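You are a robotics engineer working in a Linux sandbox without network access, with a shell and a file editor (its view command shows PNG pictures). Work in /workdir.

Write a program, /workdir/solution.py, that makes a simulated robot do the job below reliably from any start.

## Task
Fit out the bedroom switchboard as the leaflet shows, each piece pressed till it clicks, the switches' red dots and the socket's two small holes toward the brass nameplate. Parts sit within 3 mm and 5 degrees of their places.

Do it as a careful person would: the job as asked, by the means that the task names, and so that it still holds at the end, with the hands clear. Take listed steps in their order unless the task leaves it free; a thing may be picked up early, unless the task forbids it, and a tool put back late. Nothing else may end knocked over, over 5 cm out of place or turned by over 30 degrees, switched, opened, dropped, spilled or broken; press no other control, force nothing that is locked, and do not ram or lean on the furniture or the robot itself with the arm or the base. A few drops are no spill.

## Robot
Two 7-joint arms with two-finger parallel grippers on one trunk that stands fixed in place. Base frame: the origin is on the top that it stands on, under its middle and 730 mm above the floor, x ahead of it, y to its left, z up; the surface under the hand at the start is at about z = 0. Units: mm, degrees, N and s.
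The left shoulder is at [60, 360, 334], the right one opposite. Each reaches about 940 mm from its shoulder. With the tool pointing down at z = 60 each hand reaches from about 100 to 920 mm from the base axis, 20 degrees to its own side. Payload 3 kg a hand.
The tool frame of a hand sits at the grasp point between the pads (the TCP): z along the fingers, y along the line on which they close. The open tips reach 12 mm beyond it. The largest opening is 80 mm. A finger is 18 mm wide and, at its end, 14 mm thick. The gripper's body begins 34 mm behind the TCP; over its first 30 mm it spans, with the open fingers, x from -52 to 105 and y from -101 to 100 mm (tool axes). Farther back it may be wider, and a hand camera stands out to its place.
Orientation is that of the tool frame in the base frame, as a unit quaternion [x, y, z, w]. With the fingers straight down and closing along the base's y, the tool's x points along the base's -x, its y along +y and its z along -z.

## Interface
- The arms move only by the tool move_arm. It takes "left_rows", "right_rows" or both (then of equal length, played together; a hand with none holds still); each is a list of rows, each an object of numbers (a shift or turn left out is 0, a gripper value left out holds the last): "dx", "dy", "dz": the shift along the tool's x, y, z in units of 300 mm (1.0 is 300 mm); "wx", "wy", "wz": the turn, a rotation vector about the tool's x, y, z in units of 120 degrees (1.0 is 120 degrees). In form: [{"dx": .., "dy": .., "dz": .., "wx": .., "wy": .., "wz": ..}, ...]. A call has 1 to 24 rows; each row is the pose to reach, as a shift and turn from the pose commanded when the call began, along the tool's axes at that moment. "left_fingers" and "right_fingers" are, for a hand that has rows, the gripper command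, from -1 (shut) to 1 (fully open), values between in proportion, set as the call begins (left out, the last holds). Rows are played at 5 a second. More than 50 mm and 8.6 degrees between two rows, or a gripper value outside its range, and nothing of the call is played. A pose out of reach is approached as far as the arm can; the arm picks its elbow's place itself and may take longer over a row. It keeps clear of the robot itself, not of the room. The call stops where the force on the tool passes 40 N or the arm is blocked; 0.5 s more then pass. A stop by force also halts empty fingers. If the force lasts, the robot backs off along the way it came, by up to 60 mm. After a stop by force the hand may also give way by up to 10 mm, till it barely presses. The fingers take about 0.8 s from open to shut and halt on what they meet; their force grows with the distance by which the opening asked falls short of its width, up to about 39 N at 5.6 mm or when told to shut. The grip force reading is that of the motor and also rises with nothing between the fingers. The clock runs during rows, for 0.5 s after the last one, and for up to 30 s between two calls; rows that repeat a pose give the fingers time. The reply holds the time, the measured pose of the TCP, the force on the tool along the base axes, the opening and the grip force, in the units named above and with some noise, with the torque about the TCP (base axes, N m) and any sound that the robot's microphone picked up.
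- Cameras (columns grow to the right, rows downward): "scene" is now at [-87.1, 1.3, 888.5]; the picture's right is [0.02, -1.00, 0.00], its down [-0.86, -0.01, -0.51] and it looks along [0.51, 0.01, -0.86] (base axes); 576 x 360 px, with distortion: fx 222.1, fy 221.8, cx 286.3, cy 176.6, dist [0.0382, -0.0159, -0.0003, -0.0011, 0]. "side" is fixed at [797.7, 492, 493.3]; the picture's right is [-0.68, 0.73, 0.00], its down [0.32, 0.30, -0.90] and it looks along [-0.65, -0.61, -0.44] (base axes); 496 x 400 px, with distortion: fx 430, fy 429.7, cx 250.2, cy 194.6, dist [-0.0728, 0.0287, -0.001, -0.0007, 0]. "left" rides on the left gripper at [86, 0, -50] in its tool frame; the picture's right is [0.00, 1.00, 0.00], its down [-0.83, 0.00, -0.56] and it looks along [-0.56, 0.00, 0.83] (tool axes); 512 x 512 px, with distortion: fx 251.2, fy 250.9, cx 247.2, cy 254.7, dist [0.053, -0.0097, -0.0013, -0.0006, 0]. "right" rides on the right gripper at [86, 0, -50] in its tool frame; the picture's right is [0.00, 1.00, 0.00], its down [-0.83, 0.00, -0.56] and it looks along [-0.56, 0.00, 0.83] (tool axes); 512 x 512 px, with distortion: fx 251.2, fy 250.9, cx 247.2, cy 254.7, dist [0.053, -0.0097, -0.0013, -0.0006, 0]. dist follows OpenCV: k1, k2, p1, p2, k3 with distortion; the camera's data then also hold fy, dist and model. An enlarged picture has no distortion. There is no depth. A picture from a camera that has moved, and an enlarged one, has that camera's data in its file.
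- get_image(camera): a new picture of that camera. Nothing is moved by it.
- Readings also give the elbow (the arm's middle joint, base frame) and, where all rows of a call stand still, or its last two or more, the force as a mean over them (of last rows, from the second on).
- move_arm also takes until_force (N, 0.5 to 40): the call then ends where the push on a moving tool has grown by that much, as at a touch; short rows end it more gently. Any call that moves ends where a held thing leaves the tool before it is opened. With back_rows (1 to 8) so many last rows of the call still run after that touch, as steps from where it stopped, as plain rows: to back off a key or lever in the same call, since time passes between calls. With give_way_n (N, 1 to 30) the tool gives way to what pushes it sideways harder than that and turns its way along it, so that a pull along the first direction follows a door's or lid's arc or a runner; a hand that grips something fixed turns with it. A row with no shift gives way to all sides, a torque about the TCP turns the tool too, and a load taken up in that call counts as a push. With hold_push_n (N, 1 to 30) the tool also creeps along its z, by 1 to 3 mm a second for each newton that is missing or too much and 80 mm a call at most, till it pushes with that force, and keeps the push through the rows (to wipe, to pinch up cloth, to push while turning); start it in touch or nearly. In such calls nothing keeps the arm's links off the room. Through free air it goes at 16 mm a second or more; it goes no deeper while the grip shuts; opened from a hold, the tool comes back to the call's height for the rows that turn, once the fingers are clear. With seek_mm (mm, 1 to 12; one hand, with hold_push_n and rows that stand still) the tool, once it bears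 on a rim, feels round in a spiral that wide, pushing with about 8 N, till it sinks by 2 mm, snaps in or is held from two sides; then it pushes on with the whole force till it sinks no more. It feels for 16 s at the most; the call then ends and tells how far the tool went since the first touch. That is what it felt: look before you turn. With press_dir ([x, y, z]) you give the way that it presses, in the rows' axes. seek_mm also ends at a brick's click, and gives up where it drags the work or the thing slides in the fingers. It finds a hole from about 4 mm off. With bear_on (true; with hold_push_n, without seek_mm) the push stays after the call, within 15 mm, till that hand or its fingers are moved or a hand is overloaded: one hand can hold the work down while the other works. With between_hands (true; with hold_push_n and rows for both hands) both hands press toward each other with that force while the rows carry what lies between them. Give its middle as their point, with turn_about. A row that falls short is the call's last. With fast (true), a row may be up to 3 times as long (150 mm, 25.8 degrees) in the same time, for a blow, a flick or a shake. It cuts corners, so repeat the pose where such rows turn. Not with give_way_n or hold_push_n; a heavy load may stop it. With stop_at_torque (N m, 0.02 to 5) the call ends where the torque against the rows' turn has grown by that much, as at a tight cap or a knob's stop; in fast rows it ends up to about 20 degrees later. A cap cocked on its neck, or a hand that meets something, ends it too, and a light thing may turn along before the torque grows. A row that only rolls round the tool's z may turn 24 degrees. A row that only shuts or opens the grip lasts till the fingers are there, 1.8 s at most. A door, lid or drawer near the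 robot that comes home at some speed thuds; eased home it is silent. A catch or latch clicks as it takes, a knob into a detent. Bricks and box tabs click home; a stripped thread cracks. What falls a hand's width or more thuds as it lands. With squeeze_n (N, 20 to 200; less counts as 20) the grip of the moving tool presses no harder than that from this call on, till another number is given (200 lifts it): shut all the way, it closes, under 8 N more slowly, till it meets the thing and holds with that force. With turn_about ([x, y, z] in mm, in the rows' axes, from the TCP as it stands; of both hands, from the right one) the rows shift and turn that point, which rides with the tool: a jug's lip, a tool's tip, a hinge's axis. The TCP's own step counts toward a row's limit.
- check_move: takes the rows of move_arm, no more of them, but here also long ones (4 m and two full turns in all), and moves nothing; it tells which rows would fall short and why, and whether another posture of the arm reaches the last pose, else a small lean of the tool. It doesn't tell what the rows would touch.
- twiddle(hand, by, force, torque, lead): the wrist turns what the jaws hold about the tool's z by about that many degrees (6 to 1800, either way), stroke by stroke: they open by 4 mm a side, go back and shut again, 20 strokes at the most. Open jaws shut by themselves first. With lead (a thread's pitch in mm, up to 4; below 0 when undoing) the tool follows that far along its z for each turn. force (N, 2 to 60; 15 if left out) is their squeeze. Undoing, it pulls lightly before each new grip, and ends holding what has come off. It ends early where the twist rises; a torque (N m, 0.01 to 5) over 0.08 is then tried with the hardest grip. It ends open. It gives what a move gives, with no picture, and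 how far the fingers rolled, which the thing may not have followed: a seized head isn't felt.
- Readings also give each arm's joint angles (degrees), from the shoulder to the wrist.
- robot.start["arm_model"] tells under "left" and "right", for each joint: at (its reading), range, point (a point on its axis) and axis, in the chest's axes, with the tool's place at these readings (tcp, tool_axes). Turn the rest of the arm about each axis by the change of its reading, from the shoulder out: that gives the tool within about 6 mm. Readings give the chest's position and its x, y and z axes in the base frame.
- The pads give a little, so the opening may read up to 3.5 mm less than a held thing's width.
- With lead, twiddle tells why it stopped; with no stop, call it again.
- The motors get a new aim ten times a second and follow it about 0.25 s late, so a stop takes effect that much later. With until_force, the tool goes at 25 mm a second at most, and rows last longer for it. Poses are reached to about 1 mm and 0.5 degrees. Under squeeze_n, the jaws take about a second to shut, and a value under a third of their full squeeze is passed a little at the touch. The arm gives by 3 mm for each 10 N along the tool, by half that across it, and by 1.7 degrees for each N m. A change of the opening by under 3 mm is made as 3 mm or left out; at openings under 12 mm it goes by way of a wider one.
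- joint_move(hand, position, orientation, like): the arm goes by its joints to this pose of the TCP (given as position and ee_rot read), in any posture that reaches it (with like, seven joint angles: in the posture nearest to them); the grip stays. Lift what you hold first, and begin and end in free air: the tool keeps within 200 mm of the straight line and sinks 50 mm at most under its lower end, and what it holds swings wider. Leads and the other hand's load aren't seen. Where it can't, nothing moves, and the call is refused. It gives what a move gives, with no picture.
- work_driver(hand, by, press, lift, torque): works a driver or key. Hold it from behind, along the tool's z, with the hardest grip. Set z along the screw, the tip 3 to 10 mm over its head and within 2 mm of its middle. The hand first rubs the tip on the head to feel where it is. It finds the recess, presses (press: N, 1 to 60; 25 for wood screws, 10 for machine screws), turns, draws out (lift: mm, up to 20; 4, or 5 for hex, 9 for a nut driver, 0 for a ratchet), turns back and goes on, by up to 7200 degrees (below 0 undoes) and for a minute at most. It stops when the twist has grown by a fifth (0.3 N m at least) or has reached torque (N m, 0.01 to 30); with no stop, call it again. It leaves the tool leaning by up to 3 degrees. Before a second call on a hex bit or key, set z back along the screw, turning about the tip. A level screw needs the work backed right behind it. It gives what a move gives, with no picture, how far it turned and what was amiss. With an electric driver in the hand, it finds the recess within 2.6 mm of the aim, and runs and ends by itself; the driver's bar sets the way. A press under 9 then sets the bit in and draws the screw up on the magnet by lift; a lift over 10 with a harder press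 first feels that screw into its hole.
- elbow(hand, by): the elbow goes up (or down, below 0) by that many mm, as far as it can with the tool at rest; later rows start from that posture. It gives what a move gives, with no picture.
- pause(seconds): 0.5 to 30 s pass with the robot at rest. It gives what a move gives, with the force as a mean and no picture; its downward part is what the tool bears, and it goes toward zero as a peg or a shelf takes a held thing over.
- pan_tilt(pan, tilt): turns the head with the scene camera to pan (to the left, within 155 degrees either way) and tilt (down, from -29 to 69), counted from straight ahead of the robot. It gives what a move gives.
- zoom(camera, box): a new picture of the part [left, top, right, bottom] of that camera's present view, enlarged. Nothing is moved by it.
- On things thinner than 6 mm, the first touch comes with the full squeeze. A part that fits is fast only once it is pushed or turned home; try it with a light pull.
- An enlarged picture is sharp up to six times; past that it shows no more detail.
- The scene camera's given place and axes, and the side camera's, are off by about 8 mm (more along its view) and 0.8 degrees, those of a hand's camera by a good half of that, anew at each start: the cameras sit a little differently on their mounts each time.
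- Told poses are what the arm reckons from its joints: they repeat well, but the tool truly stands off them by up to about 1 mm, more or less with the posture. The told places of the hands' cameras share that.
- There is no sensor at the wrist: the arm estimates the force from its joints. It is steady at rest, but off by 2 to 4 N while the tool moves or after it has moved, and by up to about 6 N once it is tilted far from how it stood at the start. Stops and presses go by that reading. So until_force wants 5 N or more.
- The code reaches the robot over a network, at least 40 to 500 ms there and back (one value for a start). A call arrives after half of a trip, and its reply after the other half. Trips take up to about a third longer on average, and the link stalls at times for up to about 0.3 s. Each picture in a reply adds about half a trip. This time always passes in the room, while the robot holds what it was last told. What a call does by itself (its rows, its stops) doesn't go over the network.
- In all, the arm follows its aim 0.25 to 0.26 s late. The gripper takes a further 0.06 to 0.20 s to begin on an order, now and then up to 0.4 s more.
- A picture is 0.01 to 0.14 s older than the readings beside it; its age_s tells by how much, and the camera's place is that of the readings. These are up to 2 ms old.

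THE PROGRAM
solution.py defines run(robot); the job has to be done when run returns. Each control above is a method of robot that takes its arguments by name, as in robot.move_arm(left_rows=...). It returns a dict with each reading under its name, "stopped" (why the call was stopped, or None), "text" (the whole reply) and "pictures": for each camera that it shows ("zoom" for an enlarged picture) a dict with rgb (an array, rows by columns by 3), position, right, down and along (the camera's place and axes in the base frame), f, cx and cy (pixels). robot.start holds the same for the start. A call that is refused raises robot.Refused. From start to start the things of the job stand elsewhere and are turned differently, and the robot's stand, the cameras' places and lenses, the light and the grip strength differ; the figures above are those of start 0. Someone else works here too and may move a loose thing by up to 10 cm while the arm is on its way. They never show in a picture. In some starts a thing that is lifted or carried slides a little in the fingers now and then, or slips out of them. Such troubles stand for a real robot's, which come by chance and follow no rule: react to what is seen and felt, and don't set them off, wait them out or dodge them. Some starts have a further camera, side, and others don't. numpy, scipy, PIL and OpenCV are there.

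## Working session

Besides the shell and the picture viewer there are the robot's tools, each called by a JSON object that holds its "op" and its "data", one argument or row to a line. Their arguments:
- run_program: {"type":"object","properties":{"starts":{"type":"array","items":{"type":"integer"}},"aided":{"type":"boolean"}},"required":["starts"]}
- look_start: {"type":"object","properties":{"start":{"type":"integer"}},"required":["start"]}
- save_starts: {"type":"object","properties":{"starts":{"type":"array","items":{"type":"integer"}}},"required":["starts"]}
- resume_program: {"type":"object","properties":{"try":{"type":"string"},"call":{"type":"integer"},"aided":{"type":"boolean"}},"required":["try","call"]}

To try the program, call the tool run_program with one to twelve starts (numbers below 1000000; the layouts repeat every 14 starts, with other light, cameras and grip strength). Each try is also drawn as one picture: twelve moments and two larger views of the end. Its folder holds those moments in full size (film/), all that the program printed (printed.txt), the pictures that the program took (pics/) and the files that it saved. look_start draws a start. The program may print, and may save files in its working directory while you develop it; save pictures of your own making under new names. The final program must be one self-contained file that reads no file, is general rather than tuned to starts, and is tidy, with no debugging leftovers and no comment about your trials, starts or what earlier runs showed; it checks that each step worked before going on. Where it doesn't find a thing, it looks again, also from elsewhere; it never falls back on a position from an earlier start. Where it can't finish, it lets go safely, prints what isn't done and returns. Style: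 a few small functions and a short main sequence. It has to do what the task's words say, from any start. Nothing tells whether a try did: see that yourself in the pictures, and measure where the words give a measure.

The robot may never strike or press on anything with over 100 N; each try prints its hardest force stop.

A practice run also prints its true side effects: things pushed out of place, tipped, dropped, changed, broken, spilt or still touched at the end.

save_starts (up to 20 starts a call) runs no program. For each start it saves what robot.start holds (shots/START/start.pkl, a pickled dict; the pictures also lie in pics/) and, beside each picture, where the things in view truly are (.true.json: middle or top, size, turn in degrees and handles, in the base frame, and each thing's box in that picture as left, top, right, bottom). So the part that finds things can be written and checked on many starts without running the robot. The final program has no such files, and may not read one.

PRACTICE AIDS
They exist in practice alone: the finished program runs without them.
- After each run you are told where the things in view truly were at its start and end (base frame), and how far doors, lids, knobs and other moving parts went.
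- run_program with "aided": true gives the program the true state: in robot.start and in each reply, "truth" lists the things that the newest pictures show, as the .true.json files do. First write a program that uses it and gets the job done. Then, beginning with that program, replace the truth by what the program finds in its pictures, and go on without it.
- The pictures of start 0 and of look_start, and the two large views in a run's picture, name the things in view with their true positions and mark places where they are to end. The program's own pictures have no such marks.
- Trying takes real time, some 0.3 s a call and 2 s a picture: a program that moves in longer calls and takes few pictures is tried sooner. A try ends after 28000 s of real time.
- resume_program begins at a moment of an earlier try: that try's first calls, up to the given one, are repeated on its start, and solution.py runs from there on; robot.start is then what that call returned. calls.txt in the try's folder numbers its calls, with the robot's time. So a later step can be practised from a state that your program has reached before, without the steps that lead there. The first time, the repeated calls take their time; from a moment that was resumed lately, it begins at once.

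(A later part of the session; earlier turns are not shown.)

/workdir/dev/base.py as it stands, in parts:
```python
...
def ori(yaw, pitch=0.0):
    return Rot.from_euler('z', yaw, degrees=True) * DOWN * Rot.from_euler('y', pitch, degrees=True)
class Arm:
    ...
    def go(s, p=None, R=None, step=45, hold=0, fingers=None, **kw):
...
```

{"op": "run_program", "data": {
  "starts": [0],
  "aided": true
}}

```text
start 0: the program ran to its end; ended at 29 s after 29 calls; force stops 0; side effects: none; picture: runs/003_start0/film.png
truly, at the start (base frame, mm): empty switchboard middle [210.0, -84.0, 26.0], turned -91.0 degrees; indicator module middle [380.0, 245.0, 26.0], turned -90.0 degrees; bell module middle [210.0, 205.0, 26.0], turned -90.0 degrees; socket module middle [295.0, 255.0, 24.0], turned -90.0 degrees; regulator module middle [295.0, 155.0, 29.0], turned -90.0 degrees; switch module middle [210.0, 275.0, 27.0], turned -90.0 degrees; switch module middle [210.0, 135.0, 27.0], turned 90.0 degrees; switch module middle [380.0, 165.0, 27.0], turned -90.0 degrees; cover frame middle [306.0, -314.0, 21.0], turned 4.0 degrees; fan knob middle [253.0, -414.0, 17.0], turned -86.0 degrees; night light middle [398.0, -403.0, 45.0], turned -86.0 degrees; switchboard leaflet middle [557.0, -19.0, 133.0], turned -89.0 degrees; cover board middle [309.0, -359.0, 13.0], turned -86.0 degrees; module board middle [295.0, 205.0, 4.0], turned -90.0 degrees
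truly, at the end (base frame, mm): empty switchboard middle [210.0, -84.0, 26.0], turned -91.0 degrees; indicator module middle [380.0, 245.0, 26.0], turned -90.0 degrees; bell module middle [210.0, 205.0, 26.0], turned -90.0 degrees; socket module middle [295.0, 255.0, 24.0], turned -90.0 degrees; regulator module middle [295.0, 155.0, 29.0], turned -90.0 degrees; switch module middle [210.0, 275.0, 27.0], turned -90.0 degrees; switch module middle [210.0, 135.0, 27.0], turned 90.0 degrees; switch module middle [380.0, 165.0, 27.0], turned -90.0 degrees; cover frame middle [306.0, -314.0, 21.0], turned 4.0 degrees; fan knob middle [253.0, -414.0, 17.0], turned -86.0 degrees; night light middle [398.0, -403.0, 45.0], turned -86.0 degrees; cover board middle [309.0, -359.0, 13.0], turned -86.0 degrees; module board middle [295.0, 205.0, 4.0], turned -90.0 degrees; switchboard leaflet middle [557.0, -19.0, 133.0], turned -89.0 degrees
left t 1.2 aim [440. 100. 330.] err [-0.4  0.3 -0.2] rot [ 0.11 -0.23  0.  ] F [ 0.6 -0.2  2.5] w 79.9 None []
time: 1.2
left_position: [439.6, 100.3, 329.8]
left_ee_rot: [0.0, 1.0, -0.001, 0.002]
left_contact_force: [0.6, -0.2, 2.5]
left_moment: [0.13, 0.26, 0.08]
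left_width: 79.9
left_finger_force: 0.0
left_joint angles: [24.3, -15.1, 9.6, 135.4, 2.9, 59.3, 32.1]
left_elbow: [50.8, 349.1, 660.0]
right_position: [466.9, -281.2, 296.5]
right_ee_rot: [-0.001, 1.0, 0.0, -0.002]
right_contact_force: [0.1, 0.3, -0.5]
right_moment: [-0.01, 0.05, 0.02]
right_width: 79.9
right_finger_force: 0.1
right_joint angles: [5.1, -20.7, 5.7, 145.9, 2.5, 54.9, 9.0]
right_elbow: [24.9, -355.0, 659.1]
left joints allow a turn about the tool's z of: [250.0, -90.0]
chest position: [-0.0, -0.1, 334.0]
chest axes: [[1.0, 0.0, 0.0], [0.0, 1.0, 0.0], [0.0, 0.0, 1.0]]
head pan, tilt: [1.0, 59.2]
left t 2.8 aim [420. -19. 260.] err [-0.4 -0.4 -0.2] rot [-0.03  0.3  -0.23] F [-1.5  0.8  2.5] w 79.9 None []
1.04 times; it has an f, cx and cy of its own
{'position': array([324. , -18.7, 287.1]), 'right': array([-0.,  1., -0.]), 'down': array([0.66, 0.  , 0.75]), 'along': array([ 0.75,  0.  , -0.66]), 'f': 261.4, 'cx': 247.3, 'cy': 253.8, 'age_s': 0.081, 'rgb': (512, 512, 3)}
left t 9.2 aim [300. 205. 200.] err [1.6 0.7 0.6] rot [0.   0.   0.11] F [-1.5 -0.6  1.2] w 79.9 None []
left t 11.5 aim [250. 205. 140.] err [15.2  0.6 18. ] rot [0.   0.   0.23] F [ 0.1 -1.1  2.3] w 79.9 None []
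left t 12.8 aim [210. 275.  90.] err [ 55.2 -68.2  67. ] rot [ 0.   -0.11  0.23] F [ 0.7 -1.2  1.7] w 79.9 None []
left t 14.8 aim [210. -84. 140.] err [ 30.9 161.7   8.6] rot [-0.11  0.    0.23] F [-1.2 -1.1  2.8] w 79.9 None []
left t 17.7 aim [210. -84.  90.] err [ 0.  -0.2  0.2] rot [-0.23 -0.11 -0.34] F [-0.5  0.4  0.8] w 79.9 None []
left t 20.9 aim [300. 250. 250.] err [ 0.9  0.8 -1.5] rot [0.23 0.11 0.11] F [-0.4 -1.2  1.7] w 79.9 None []
right t 23.9 aim [ 306. -350.  200.] err [10.1  4.3  5.6] rot [ 0.11  0.   -0.11] F [1.3 0.5 2. ] w 79.9 None []
right t 25.7 aim [ 390. -403.  120.] err [0.  0.7 0.4] rot [-0.11  0.23  0.23] F [-0.2  0.   1. ] w 79.9 None []
right t 27.5 aim [ 253. -414.   90.] err [61.   4.3 13.2] rot [ 0.   -0.11  0.34] F [ 0.  -0.4  2. ] w 79.9 None []
right t 29.2 aim [ 306. -350.  200.] err [  8.3 -57.3 -93. ] rot [0.   0.   0.23] F [ 0.8 -0.4 -0.2] w 79.9 None []
```

```bash
cd /workdir; ls runs/003_start0 runs/003_start0/*/; cat runs/003_start0/calls.txt | cut -c1-250
```

```text
runs/003_start0:
calls.txt
film
film.png
pics
printed.txt
solution.py

runs/003_start0/film/:
00_0s.png
01_5s.png
02_5s.png
03_12s.png
04_12s.png
05_18s.png
06_18s.png
07_24s.png
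08_24s.png
09_29s.png
10_29s.png
11_29s.png

runs/003_start0/pics/:
000_left.json
000_left.png
000_right.json
000_right.png
000_scene.json
000_scene.png
000_side.json
000_side.png
003_zoom.json
003_zoom.png
004_zoom.json
004_zoom.png
005_zoom.json
005_zoom.png
006_zoom.json
006_zoom.png
007_zoom.json
007_zoom.png
008_zoom.json
008_zoom.png
010_zoom.json
010_zoom.png
011_zoom.json
011_zoom.png
012_zoom.json
012_zoom.png
013_zoom.json
013_zoom.png
017_zoom.json
017_zoom.png
019_zoom.json
019_zoom.png
021_zoom.json
021_zoom.png
024_zoom.json
024_zoom.png
028_zoom.json
028_zoom.png
030_zoom.json
030_zoom.png
032_zoom.json
032_zoom.png
1 1.2 s move_arm
2 2.8 s move_arm
3 3.1 s zoom
4 3.5 s zoom
5 3.9 s zoom
6 4.3 s zoom
7 4.6 s zoom
8 5.0 s zoom
9 5.4 s zoom
10 5.8 s zoom
11 6.2 s zoom
12 6.6 s zoom
13 9.2 s move_arm
14 11.5 s move_arm
15 11.8 s zoom
16 12.8 s move_arm
17 13.1 s zoom
18 14.8 s move_arm
19 15.0 s zoom
20 17.7 s move_arm
21 18.0 s zoom
22 20.9 s move_arm
23 23.9 s move_arm
24 24.2 s zoom
25 25.7 s move_arm
26 26.0 s zoom
27 27.5 s move_arm
28 27.8 s zoom
29 29.2 s move_arm
```

View /workdir/runs/003_start0/film.png

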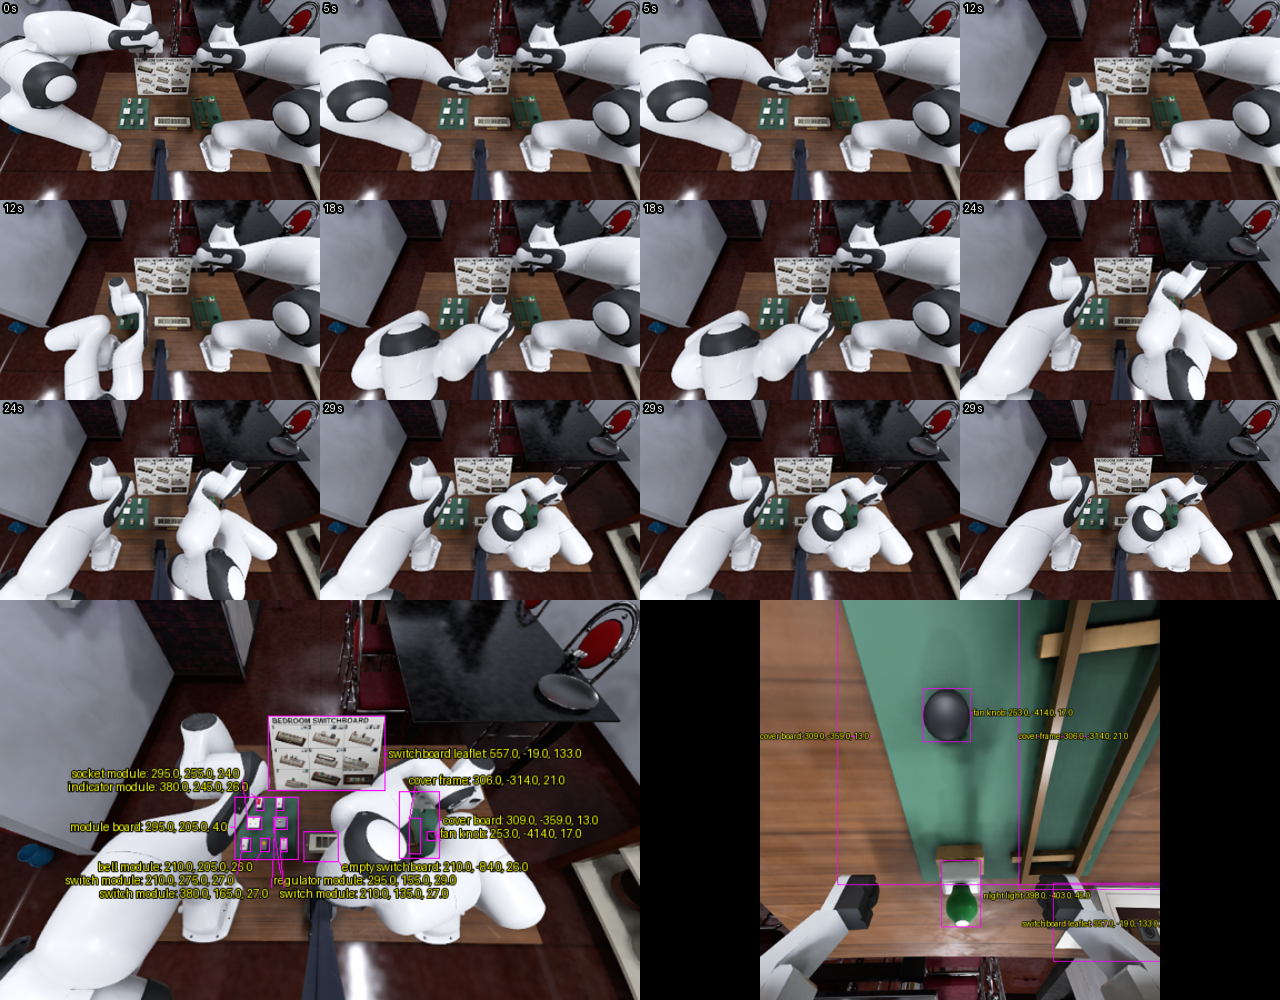

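```bash
cd /workdir; python3 -c "
from PIL import Image
import glob
fs=sorted(glob.glob('runs/003_start0/pics/*zoom.png'))
print(fs)
W=Image.new('RGB',(512*3,512*3))
for i,f in enumerate(fs[1:10]): W.paste(Image.open(f),(512*(i%3),512*(i//3)))
W.rotate(180).save('pics/leaf.png')
W=Image.new('RGB',(512*3,512*3))
for i,f in enumerate([fs[0]]+fs[10:]): W.paste(Image.open(f),(512*(i%3),512*(i//3)))
W.save('pics/parts.png')
"
```

```text
['runs/003_start0/pics/003_zoom.png', 'runs/003_start0/pics/004_zoom.png', 'runs/003_start0/pics/005_zoom.png', 'runs/003_start0/pics/006_zoom.png', 'runs/003_start0/pics/007_zoom.png', 'runs/003_start0/pics/008_zoom.png', 'runs/003_start0/pics/010_zoom.png', 'runs/003_start0/pics/011_zoom.png', 'runs/003_start0/pics/012_zoom.png', 'runs/003_start0/pics/013_zoom.png', 'runs/003_start0/pics/017_zoom.png', 'runs/003_start0/pics/019_zoom.png', 'runs/003_start0/pics/021_zoom.png', 'runs/003_start0/pics/024_zoom.png', 'runs/003_start0/pics/028_zoom.png', 'runs/003_start0/pics/030_zoom.png', 'runs/003_start0/pics/032_zoom.png']
```

View /workdir/pics/leaf.png

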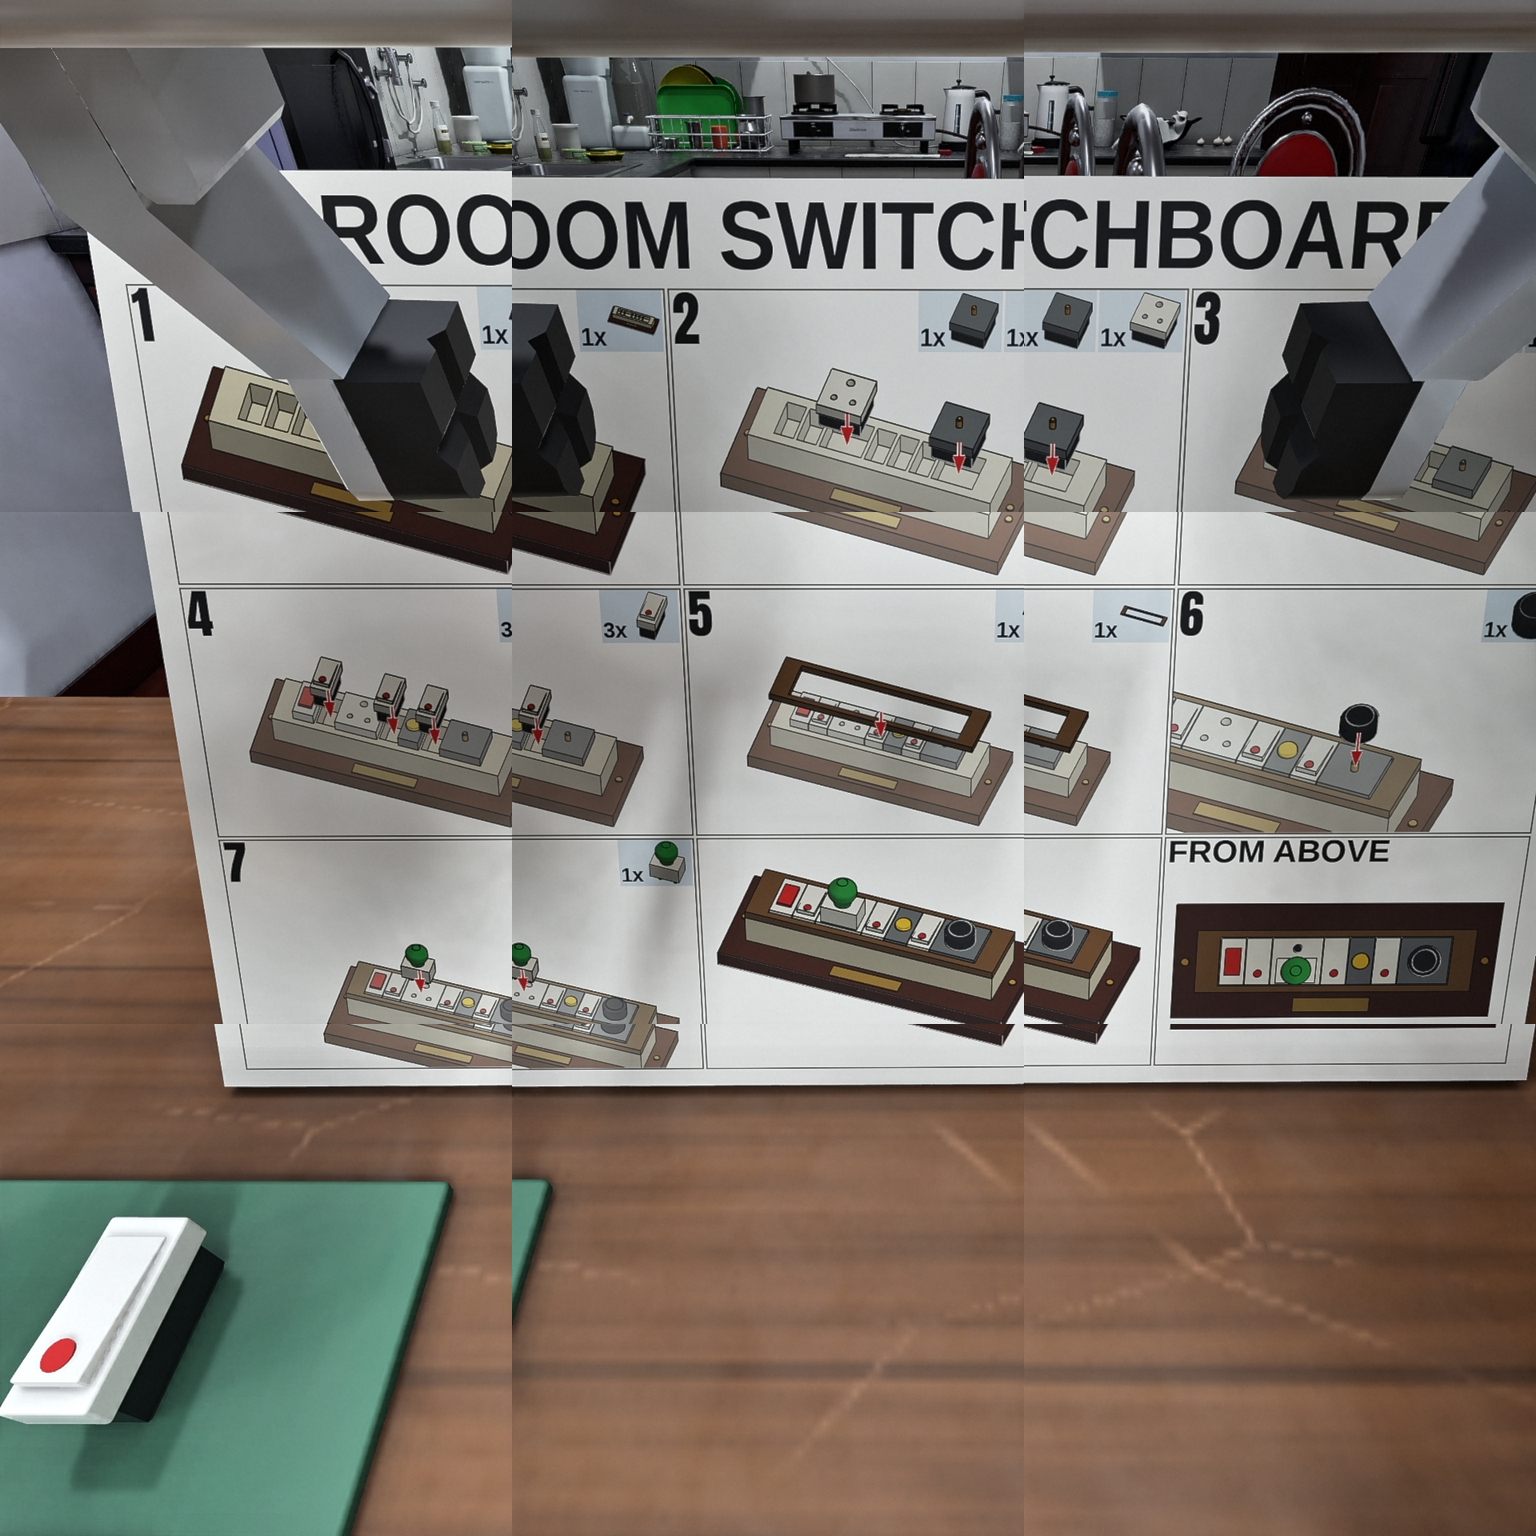

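View /workdir/pics/parts.png

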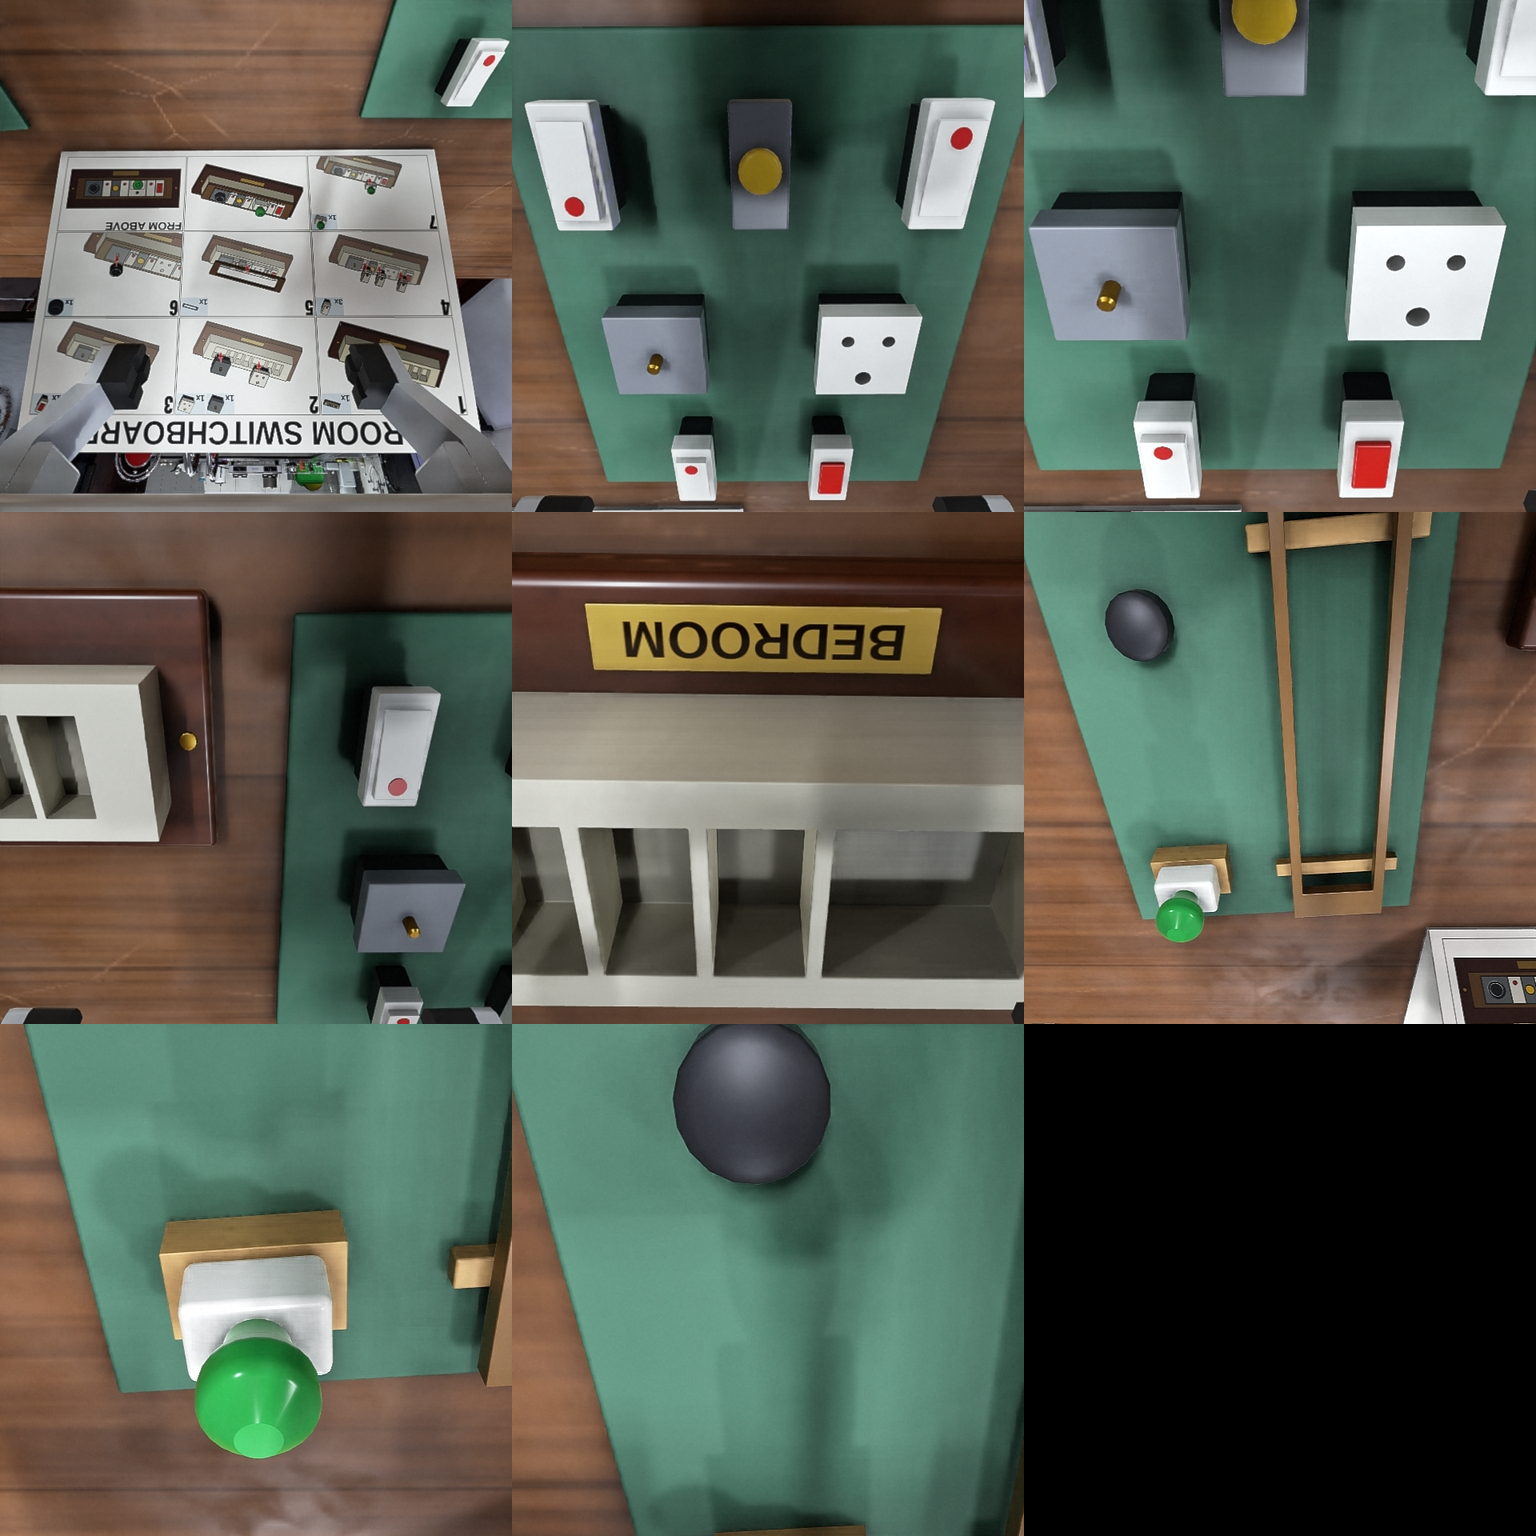

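```bash
cd /workdir; cat > dev/leaf.py <<'EOF'
import pickle,json,glob,numpy as np,cv2
def proj(p,X):
    d=X-p['position']; c=np.stack([d@p['right'],d@p['down'],d@p['along']],-1)
    x,y=c[...,0]/c[...,2],c[...,1]/c[...,2]
    k1,k2,p1,p2,k3=p.get('dist',[0]*5); r2=x*x+y*y; g=1+k1*r2+k2*r2*r2
    return np.stack([p['f']*(x*g+2*p1*x*y+p2*(r2+2*x*x))+p['cx'],p.get('fy',p['f'])*(y*g+p1*(r2+2*y*y)+2*p2*x*y)+p['cy']],-1)
out=[]
for i in range(14):
    d=pickle.load(open(f'shots/{i}/start.pkl','rb'))
    T={t['name']:t for f in glob.glob(f'shots/{i}/pics/*.true.json') for t in json.load(open(f))['things']}
    t=T['switchboard leaflet']; a=np.radians(t['yaw']); ex=np.array([np.cos(a),np.sin(a),0]); ey=np.array([-np.sin(a),np.cos(a),0])
    o=np.array([*t['centre'][:2],0])-96*ey; up=(ey*186+np.array([0,0,265])); up/=np.linalg.norm(up)
    u,v=np.meshgrid(np.linspace(-70,215,570),np.linspace(105,5,200))
    X=o+u[...,None]*ex+v[...,None]*up
    row=[]
    for c in ('left','right'):
        m=proj(d['pictures'][c],X).astype('f4'); row.append(cv2.remap(d['pictures'][c]['rgb'],m[...,0],m[...,1],cv2.INTER_CUBIC))
    out.append(max(row,key=lambda r:(r.sum(2)>0).mean()+r.mean()/255))
cv2.imwrite('pics/leafs.png',np.vstack([np.hstack(out[i:i+2]) for i in range(0,14,2)])[...,::-1])
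EOF
python3 dev/leaf.py
cat dev/base.py > solution.py; cat >> solution.py <<'EOF'
def check(a, poses):
    rows=[]
    for p,R in poses:
        d = a.R.inv().apply(np.array(p) - a.p); w = (a.R.inv() * R).as_rotvec(degrees=True)
        rows.append(dict(zip(('dx','dy','dz','wx','wy','wz'), map(float, np.r_[d / 300, w / 120]))))
    r=a.robot.check_move(**{a.side+'_rows':rows})
    return r
def run(robot):
    L, R = Arm(robot, 'left'), Arm(robot, 'right')
    T = {}
    for t in robot.start['truth']: T.setdefault(t['name'],[]).append(t)
    r=L.go([400, 620, 330], ori(30)); print(r['text'])
    r=R.go([350, 0, 250], ori(0)); print(r['text'])
    for n,ts in T.items():
        if 'module' in n and 'board' not in n:
            for t in ts:
                c=t['centre']
                for yaw in (0,90,-90,179):
                    y=(t['yaw']%180)-90+yaw
                    r=check(R,[([c[0],c[1],150],ori(y)),([c[0],c[1],45],ori(y))])
                    print(n,c,yaw,r['text'])
    print(r.keys())
EOF
```

```text
(no output)
```

{"op": "run_program", "data": {
  "starts": [13],
  "aided": true
}}

```text
start 13: the program ran to its end; ended at 16 s after 30 calls; force stops 0; side effects: none; picture: runs/004_start13/film.png
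truly, at the start (base frame, mm): empty switchboard middle [216.0, 21.0, 26.0], turned -101.0 degrees; indicator module middle [373.0, 368.0, 26.0], turned -86.0 degrees; bell module middle [206.0, 316.0, 26.0], turned -86.0 degrees; socket module middle [287.0, 372.0, 24.0], turned -86.0 degrees; regulator module middle [294.0, 272.0, 29.0], turned -86.0 degrees; switch module middle [201.0, 386.0, 27.0], turned -86.0 degrees; switch module middle [211.0, 246.0, 27.0], turned 94.0 degrees; switch module middle [378.0, 288.0, 27.0], turned -86.0 degrees; cover frame middle [313.0, -223.0, 21.0], turned 1.0 degrees; fan knob middle [254.0, -318.0, 17.0], turned -89.0 degrees; night light middle [399.0, -317.0, 45.0], turned -89.0 degrees; switchboard leaflet middle [570.0, 6.0, 133.0], turned -90.0 degrees; module board middle [291.0, 322.0, 4.0], turned -86.0 degrees; cover board middle [313.0, -268.0, 13.0], turned -89.0 degrees
truly, at the end (base frame, mm): empty switchboard middle [216.0, 21.0, 26.0], turned -101.0 degrees; indicator module middle [373.0, 368.0, 26.0], turned -86.0 degrees; bell module middle [206.0, 316.0, 26.0], turned -86.0 degrees; socket module middle [287.0, 372.0, 24.0], turned -86.0 degrees; regulator module middle [294.0, 272.0, 29.0], turned -86.0 degrees; switch module middle [201.0, 386.0, 27.0], turned -86.0 degrees; switch module middle [211.0, 246.0, 27.0], turned 94.0 degrees; switch module middle [378.0, 288.0, 27.0], turned -86.0 degrees; cover frame middle [313.0, -223.0, 21.0], turned 1.0 degrees; fan knob middle [254.0, -318.0, 17.0], turned -89.0 degrees; night light middle [399.0, -317.0, 45.0], turned -89.0 degrees; switchboard leaflet middle [570.0, 6.0, 133.0], turned -90.0 degrees; cover board middle [313.0, -268.0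, 13.0], turned -89.0 degrees; module board middle [291.0, 322.0, 4.0], turned -86.0 degrees
272.0, 29.0] 90 every row is in reach
regulator module [294.0, 272.0, 29.0] -90 right hand would fall short: row 1, 2 (row 1: the arm would meet the other arm; short by 47.0 mm and 14.0 degrees; another posture of the arm reaches the last pose)
regulator module [294.0, 272.0, 29.0] 179 right hand would fall short: row 1, 2 (row 1: the arm would meet the robot's body; short by 140.0 mm and 84.0 degrees; another posture of the arm reaches the last pose)
switch module [201.0, 386.0, 27.0] 0 right hand would fall short: row 1, 2 (row 1: the arm would meet the other arm; short by 105.0 mm and 1.0 degrees; no clear posture reaches the last pose from here)
switch module [201.0, 386.0, 27.0] 90 right hand would fall short: row 1, 2 (row 1: the arm would meet the other arm; short by 97.0 mm and 21.0 degrees; no clear posture reaches the last pose from here)
switch module [201.0, 386.0, 27.0] -90 right hand would fall short: row 1, 2 (row 1: the arm would meet the other arm; short by 167.0 mm and 33.0 degrees; no clear posture reaches the last pose from here)
switch module [201.0, 386.0, 27.0] 179 right hand would fall short: row 1, 2 (row 1: the arm would meet the robot's body; short by 224.0 mm and 93.0 degrees; no clear posture reaches the last pose from here; it does with the tool turned by [20.0, 22.0, 0.0] degrees about the base axes)
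switch module [211.0, 246.0, 27.0] 0 every row is in reach
switch module [211.0, 246.0, 27.0] 90 every row is in reach
switch module [211.0, 246.0, 27.0] -90 right hand would fall short: row 1, 2 (row 1: the arm would meet the other arm; short by 69.0 mm and 20.0 degrees; another posture of the arm reaches the last pose)
switch module [211.0, 246.0, 27.0] 179 right hand would fall short: row 1, 2 (row 1: the arm would meet the robot's body; short by 147.0 mm and 86.0 degrees; another posture of the arm reaches the last pose)
switch module [378.0, 288.0, 27.0] 0 every row is in reach
switch module [378.0, 288.0, 27.0] 90 every row is in reach
switch module [378.0, 288.0, 27.0] -90 right hand would fall short: row 1, 2 (row 1: the arm would meet the robot's body; short by 12.0 mm and 3.0 degrees; another posture of the arm reaches the last pose)
switch module [378.0, 288.0, 27.0] 179 right hand would fall short: row 1, 2 (row 1: the arm would meet the robot's body; short by 141.0 mm and 82.0 degrees; another posture of the arm reaches the last pose)
dict_keys(['stopped', 'text', 'right hand would fall short', 'truth', 'pictures'])
```

View /workdir/pics/leafs.png

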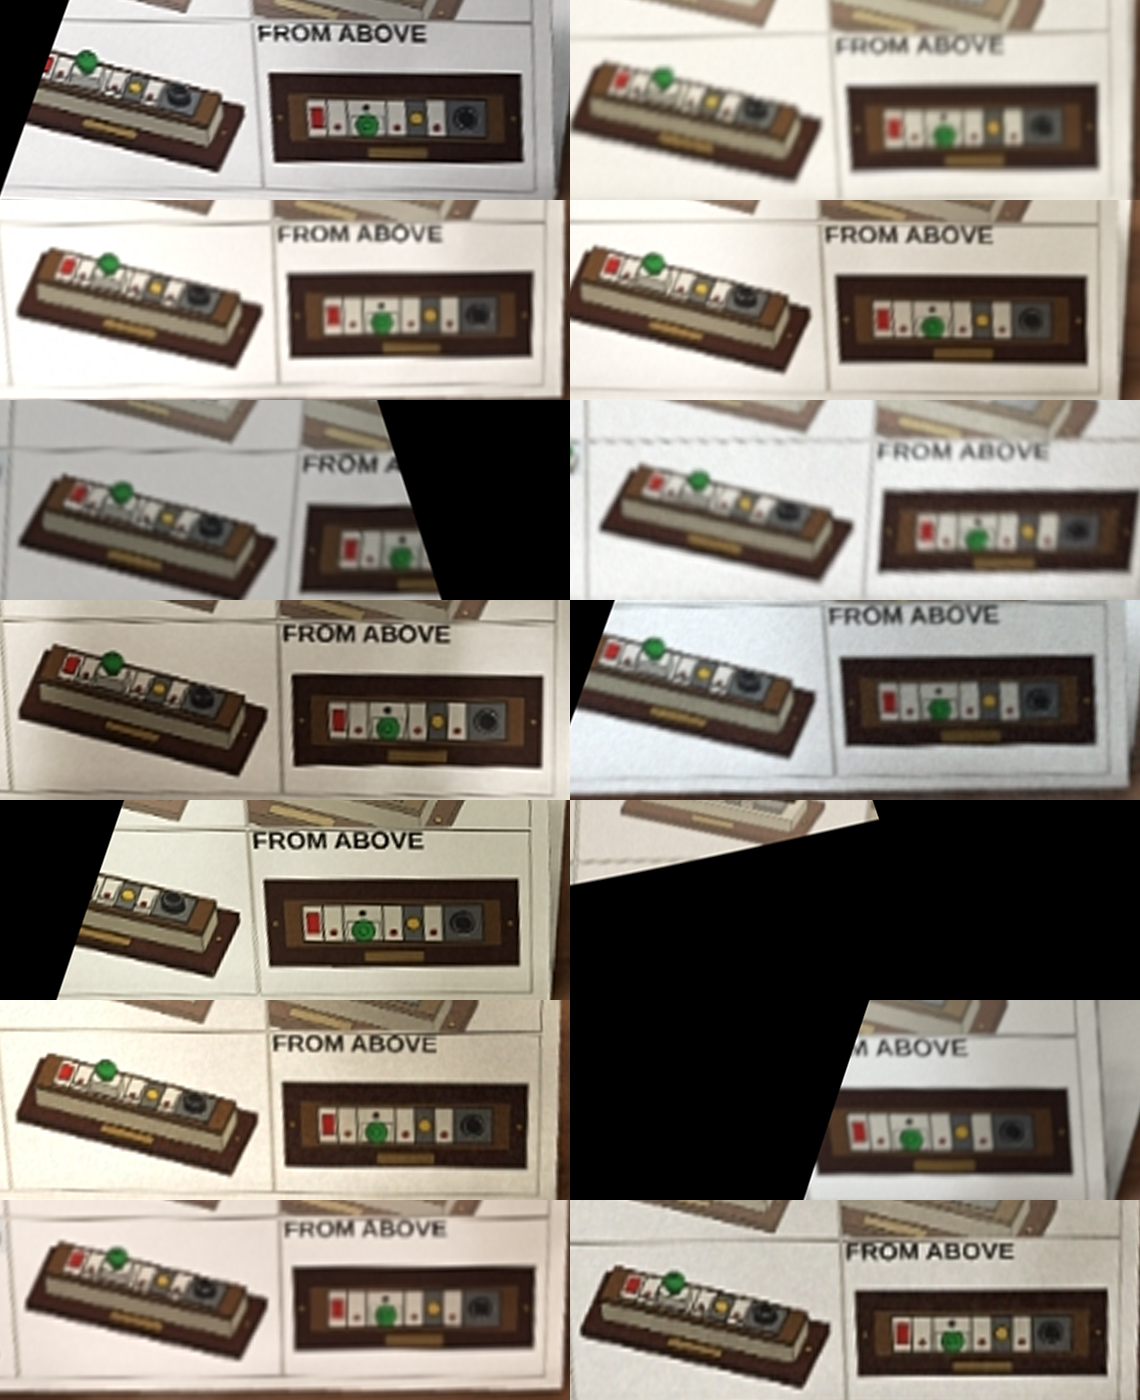

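```bash
cd /workdir; grep -E "module|joint|elbow" runs/004_start13/printed.txt | sed 's/right hand would fall short: //' | cut -c1-260
```

```text
left_joint angles: [-20.2, -21.3, -16.1, 140.7, -6.6, 60.1, -2.3]
left_elbow: [13.0, 367.1, 657.0]
right_joint angles: [23.3, -8.0, 4.8, 125.3, 0.8, 62.7, 27.8]
right_elbow: [91.1, -339.0, 657.8]
left joints allow a turn about the tool's z of: [250.0, -130.0]
left_joint angles: [-20.3, -21.3, -16.0, 140.7, -6.5, 60.1, -1.8]
left_elbow: [13.0, 367.1, 657.0]
right_joint angles: [32.7, -8.5, 18.4, 141.0, 3.6, 47.1, 48.5]
right_elbow: [72.0, -322.0, 657.9]
right joints allow a turn about the tool's z of: [70.0, -260.0]
indicator module [373.0, 368.0, 26.0] 0 every row is in reach
indicator module [373.0, 368.0, 26.0] 90 every row is in reach
indicator module [373.0, 368.0, 26.0] -90 row 1, 2 (row 1: the arm would meet the other arm; short by 45.0 mm and 10.0 degrees; another posture of the arm reaches the last pose)
indicator module [373.0, 368.0, 26.0] 179 row 1, 2 (row 1: the arm would meet the robot's body; short by 186.0 mm and 86.0 degrees; another posture of the arm reaches the last pose)
bell module [206.0, 316.0, 26.0] 0 row 1, 2 (row 1: the arm would meet the other arm; short by 45.0 mm and 1.0 degrees; no clear posture reaches the last pose from here)
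bell module [206.0, 316.0, 26.0] 90 row 1, 2 (row 1: the arm would meet the other arm; short by 33.0 mm and 9.0 degrees; no clear posture reaches the last pose from here)
bell module [206.0, 316.0, 26.0] -90 row 1, 2 (row 1: the arm would meet the other arm; short by 116.0 mm and 27.0 degrees; no clear posture reaches the last pose from here)
bell module [206.0, 316.0, 26.0] 179 row 1, 2 (row 1: the arm would meet the robot's body; short by 184.0 mm and 90.0 degrees; no clear posture reaches the last pose from here; it does with the tool turned by [-1.0, 15.0, 0.0] degrees about the base axes)
socket module [287.0, 372.0, 24.0] 0 row 1 (row 1: the arm would meet the other arm; short by 12.0 mm and 0.0 degrees; another posture of the arm reaches the last pose)
socket module [287.0, 372.0, 24.0] 90 every row is in reach
socket module [287.0, 372.0, 24.0] -90 row 1, 2 (row 1: the arm would meet the other arm; short by 111.0 mm and 24.0 degrees; another posture of the arm reaches the last pose)
socket module [287.0, 372.0, 24.0] 179 row 1, 2 (row 1: the arm would meet the robot's body; short by 195.0 mm and 88.0 degrees; another posture of the arm reaches the last pose)
regulator module [294.0, 272.0, 29.0] 0 every row is in reach
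regulator module [294.0, 272.0, 29.0] 90 every row is in reach
regulator module [294.0, 272.0, 29.0] -90 row 1, 2 (row 1: the arm would meet the other arm; short by 47.0 mm and 14.0 degrees; another posture of the arm reaches the last pose)
regulator module [294.0, 272.0, 29.0] 179 row 1, 2 (row 1: the arm would meet the robot's body; short by 140.0 mm and 84.0 degrees; another posture of the arm reaches the last pose)
switch module [201.0, 386.0, 27.0] 0 row 1, 2 (row 1: the arm would meet the other arm; short by 105.0 mm and 1.0 degrees; no clear posture reaches the last pose from here)
switch module [201.0, 386.0, 27.0] 90 row 1, 2 (row 1: the arm would meet the other arm; short by 97.0 mm and 21.0 degrees; no clear posture reaches the last pose from here)
switch module [201.0, 386.0, 27.0] -90 row 1, 2 (row 1: the arm would meet the other arm; short by 167.0 mm and 33.0 degrees; no clear posture reaches the last pose from here)
switch module [201.0, 386.0, 27.0] 179 row 1, 2 (row 1: the arm would meet the robot's body; short by 224.0 mm and 93.0 degrees; no clear posture reaches the last pose from here; it does with the tool turned by [20.0, 22.0, 0.0] degrees about the base axes)
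switch module [211.0, 246.0, 27.0] 0 every row is in reach
switch module [211.0, 246.0, 27.0] 90 every row is in reach
switch module [211.0, 246.0, 27.0] -90 row 1, 2 (row 1: the arm would meet the other arm; short by 69.0 mm and 20.0 degrees; another posture of the arm reaches the last pose)
switch module [211.0, 246.0, 27.0] 179 row 1, 2 (row 1: the arm would meet the robot's body; short by 147.0 mm and 86.0 degrees; another posture of the arm reaches the last pose)
switch module [378.0, 288.0, 27.0] 0 every row is in reach
switch module [378.0, 288.0, 27.0] 90 every row is in reach
switch module [378.0, 288.0, 27.0] -90 row 1, 2 (row 1: the arm would meet the robot's body; short by 12.0 mm and 3.0 degrees; another posture of the arm reaches the last pose)
switch module [378.0, 288.0, 27.0] 179 row 1, 2 (row 1: the arm would meet the robot's body; short by 141.0 mm and 82.0 degrees; another posture of the arm reaches the last pose)
```

View /workdir/runs/004_start13/film.png

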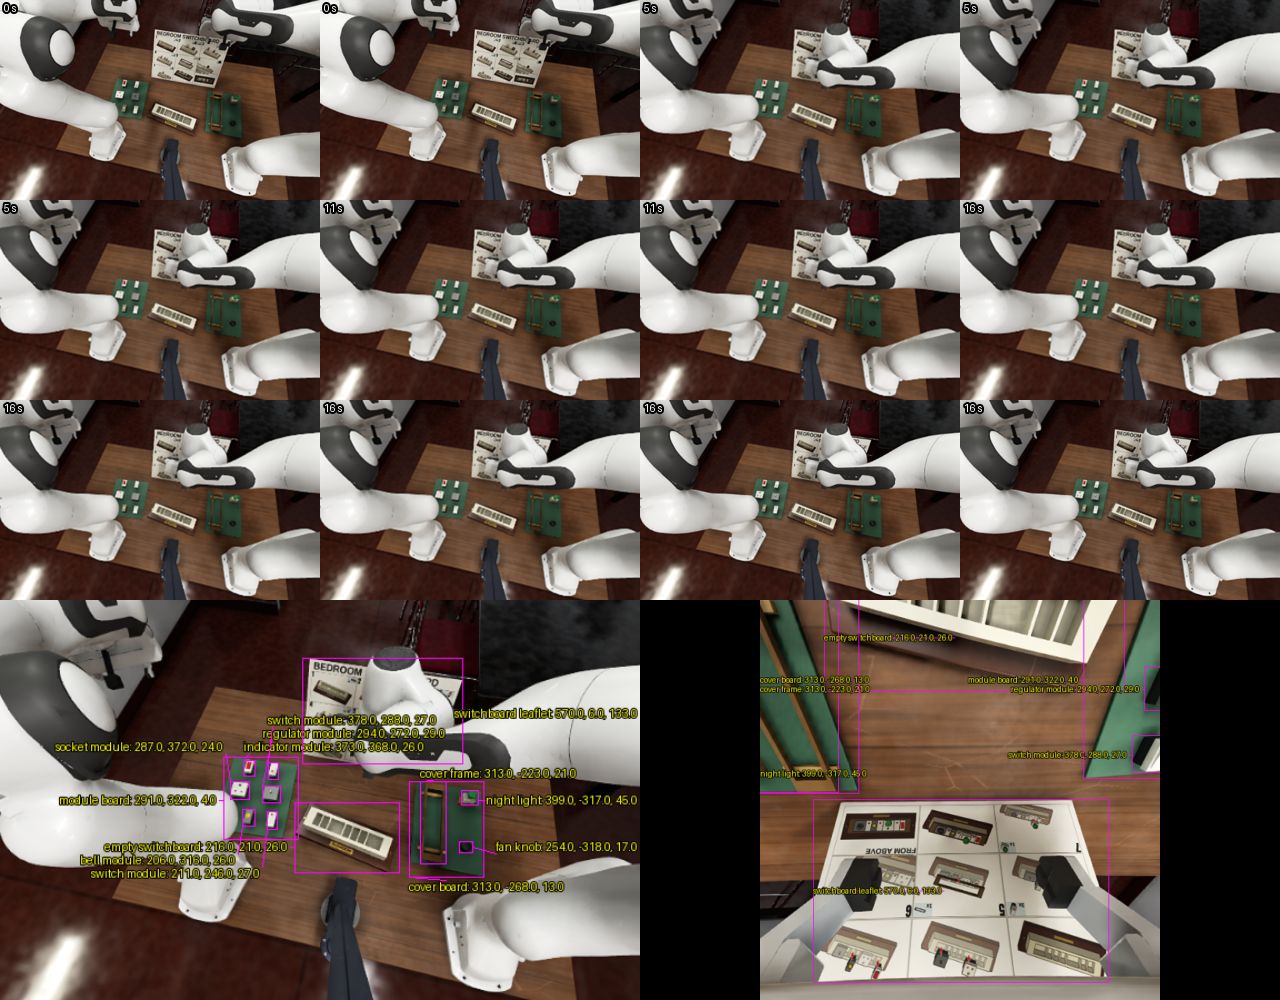

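```bash
cd /workdir; cat >> dev/base.py <<'EOF'
def check(a, poses):
    rows=[]
    for p,R in poses:
        d = a.R.inv().apply(np.array(p) - a.p); w = (a.R.inv() * R).as_rotvec(degrees=True)
        rows.append(dict(zip(('dx','dy','dz','wx','wy','wz'), map(float, np.r_[d / 300, w / 120]))))
    t=a.robot.check_move(**{a.side+'_rows':rows})['text']
    return t.replace(' hand would fall short','').replace('the arm would ','').replace(' the last pose','')
EOF
cat dev/base.py > solution.py; cat >> solution.py <<'EOF'
def run(robot):
    L, R = Arm(robot, 'left'), Arm(robot, 'right')
    L.go([400, 620, 330], ori(30))
    R.go([350, 150, 200], ori(0))
    for c in ([201,386],[189,331],[206,316]):
      for tilt in (15,25,35,45):
        for yaw in (0,):
            o=ori(yaw,tilt)
            print('R',c,yaw,tilt,o.apply([0,0,1]),check(R,[([c[0]+100,c[1]-30,150],o),([c[0]+30,c[1],100],o),([c[0],c[1],40],o)]))
    for c in ([231,-208],[225,-174],[220,-150],[210,-129],[200,-110]):
        o=ori(90)
        print('R',c,check(R,[([300,-50,150],o),([c[0],c[1],120],o),([c[0],c[1],60],o)]))
    R.go([420, -360, 150], ori(0))
    for c in ([234,-318],[253,-414],[253,-498]):
      for tilt in (0,15,25,35,45):
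            yaw=np.degrees(np.arctan2(c[1]+360,c[0]-60))
            o=ori(yaw,tilt)
            print('R',c,tilt,check(R,[([c[0]+100,c[1],130],o),([c[0]+30,c[1],70],o),([c[0],c[1],22],o)]))
    R.go([400, -620, 330], ori(-30))
    L.go([420, 360, 150], ori(0))
    for c in ([201,386],[189,331],[206,316],[210,275],[210,205]):
      for tilt in (25,35,45,55):
            o=ori(0,tilt)
            print('L',c,tilt,check(L,[([c[0]+150,c[1],130],o),([c[0]+50,c[1],90],o),([c[0],c[1],40],o)]))
    L.go([330, 0, 150], ori(-90))
    for c in ([234,-318],[253,-414],[243,-436],[253,-498]):
      for tilt in (0,-15,-30):
            o=ori(-90,tilt)
            print('L',c,tilt,check(L,[([300,-200,130],o),([c[0],c[1],90],o),([c[0],c[1],22],o)]))
    for c in ([231,-208],[200,-220],[181,118],[229,108]):
        o=ori(-90)
        print('L',c,check(L,[([c[0],c[1],120],o),([c[0],c[1],60],o)]))
EOF
```

```text
(no output)
```

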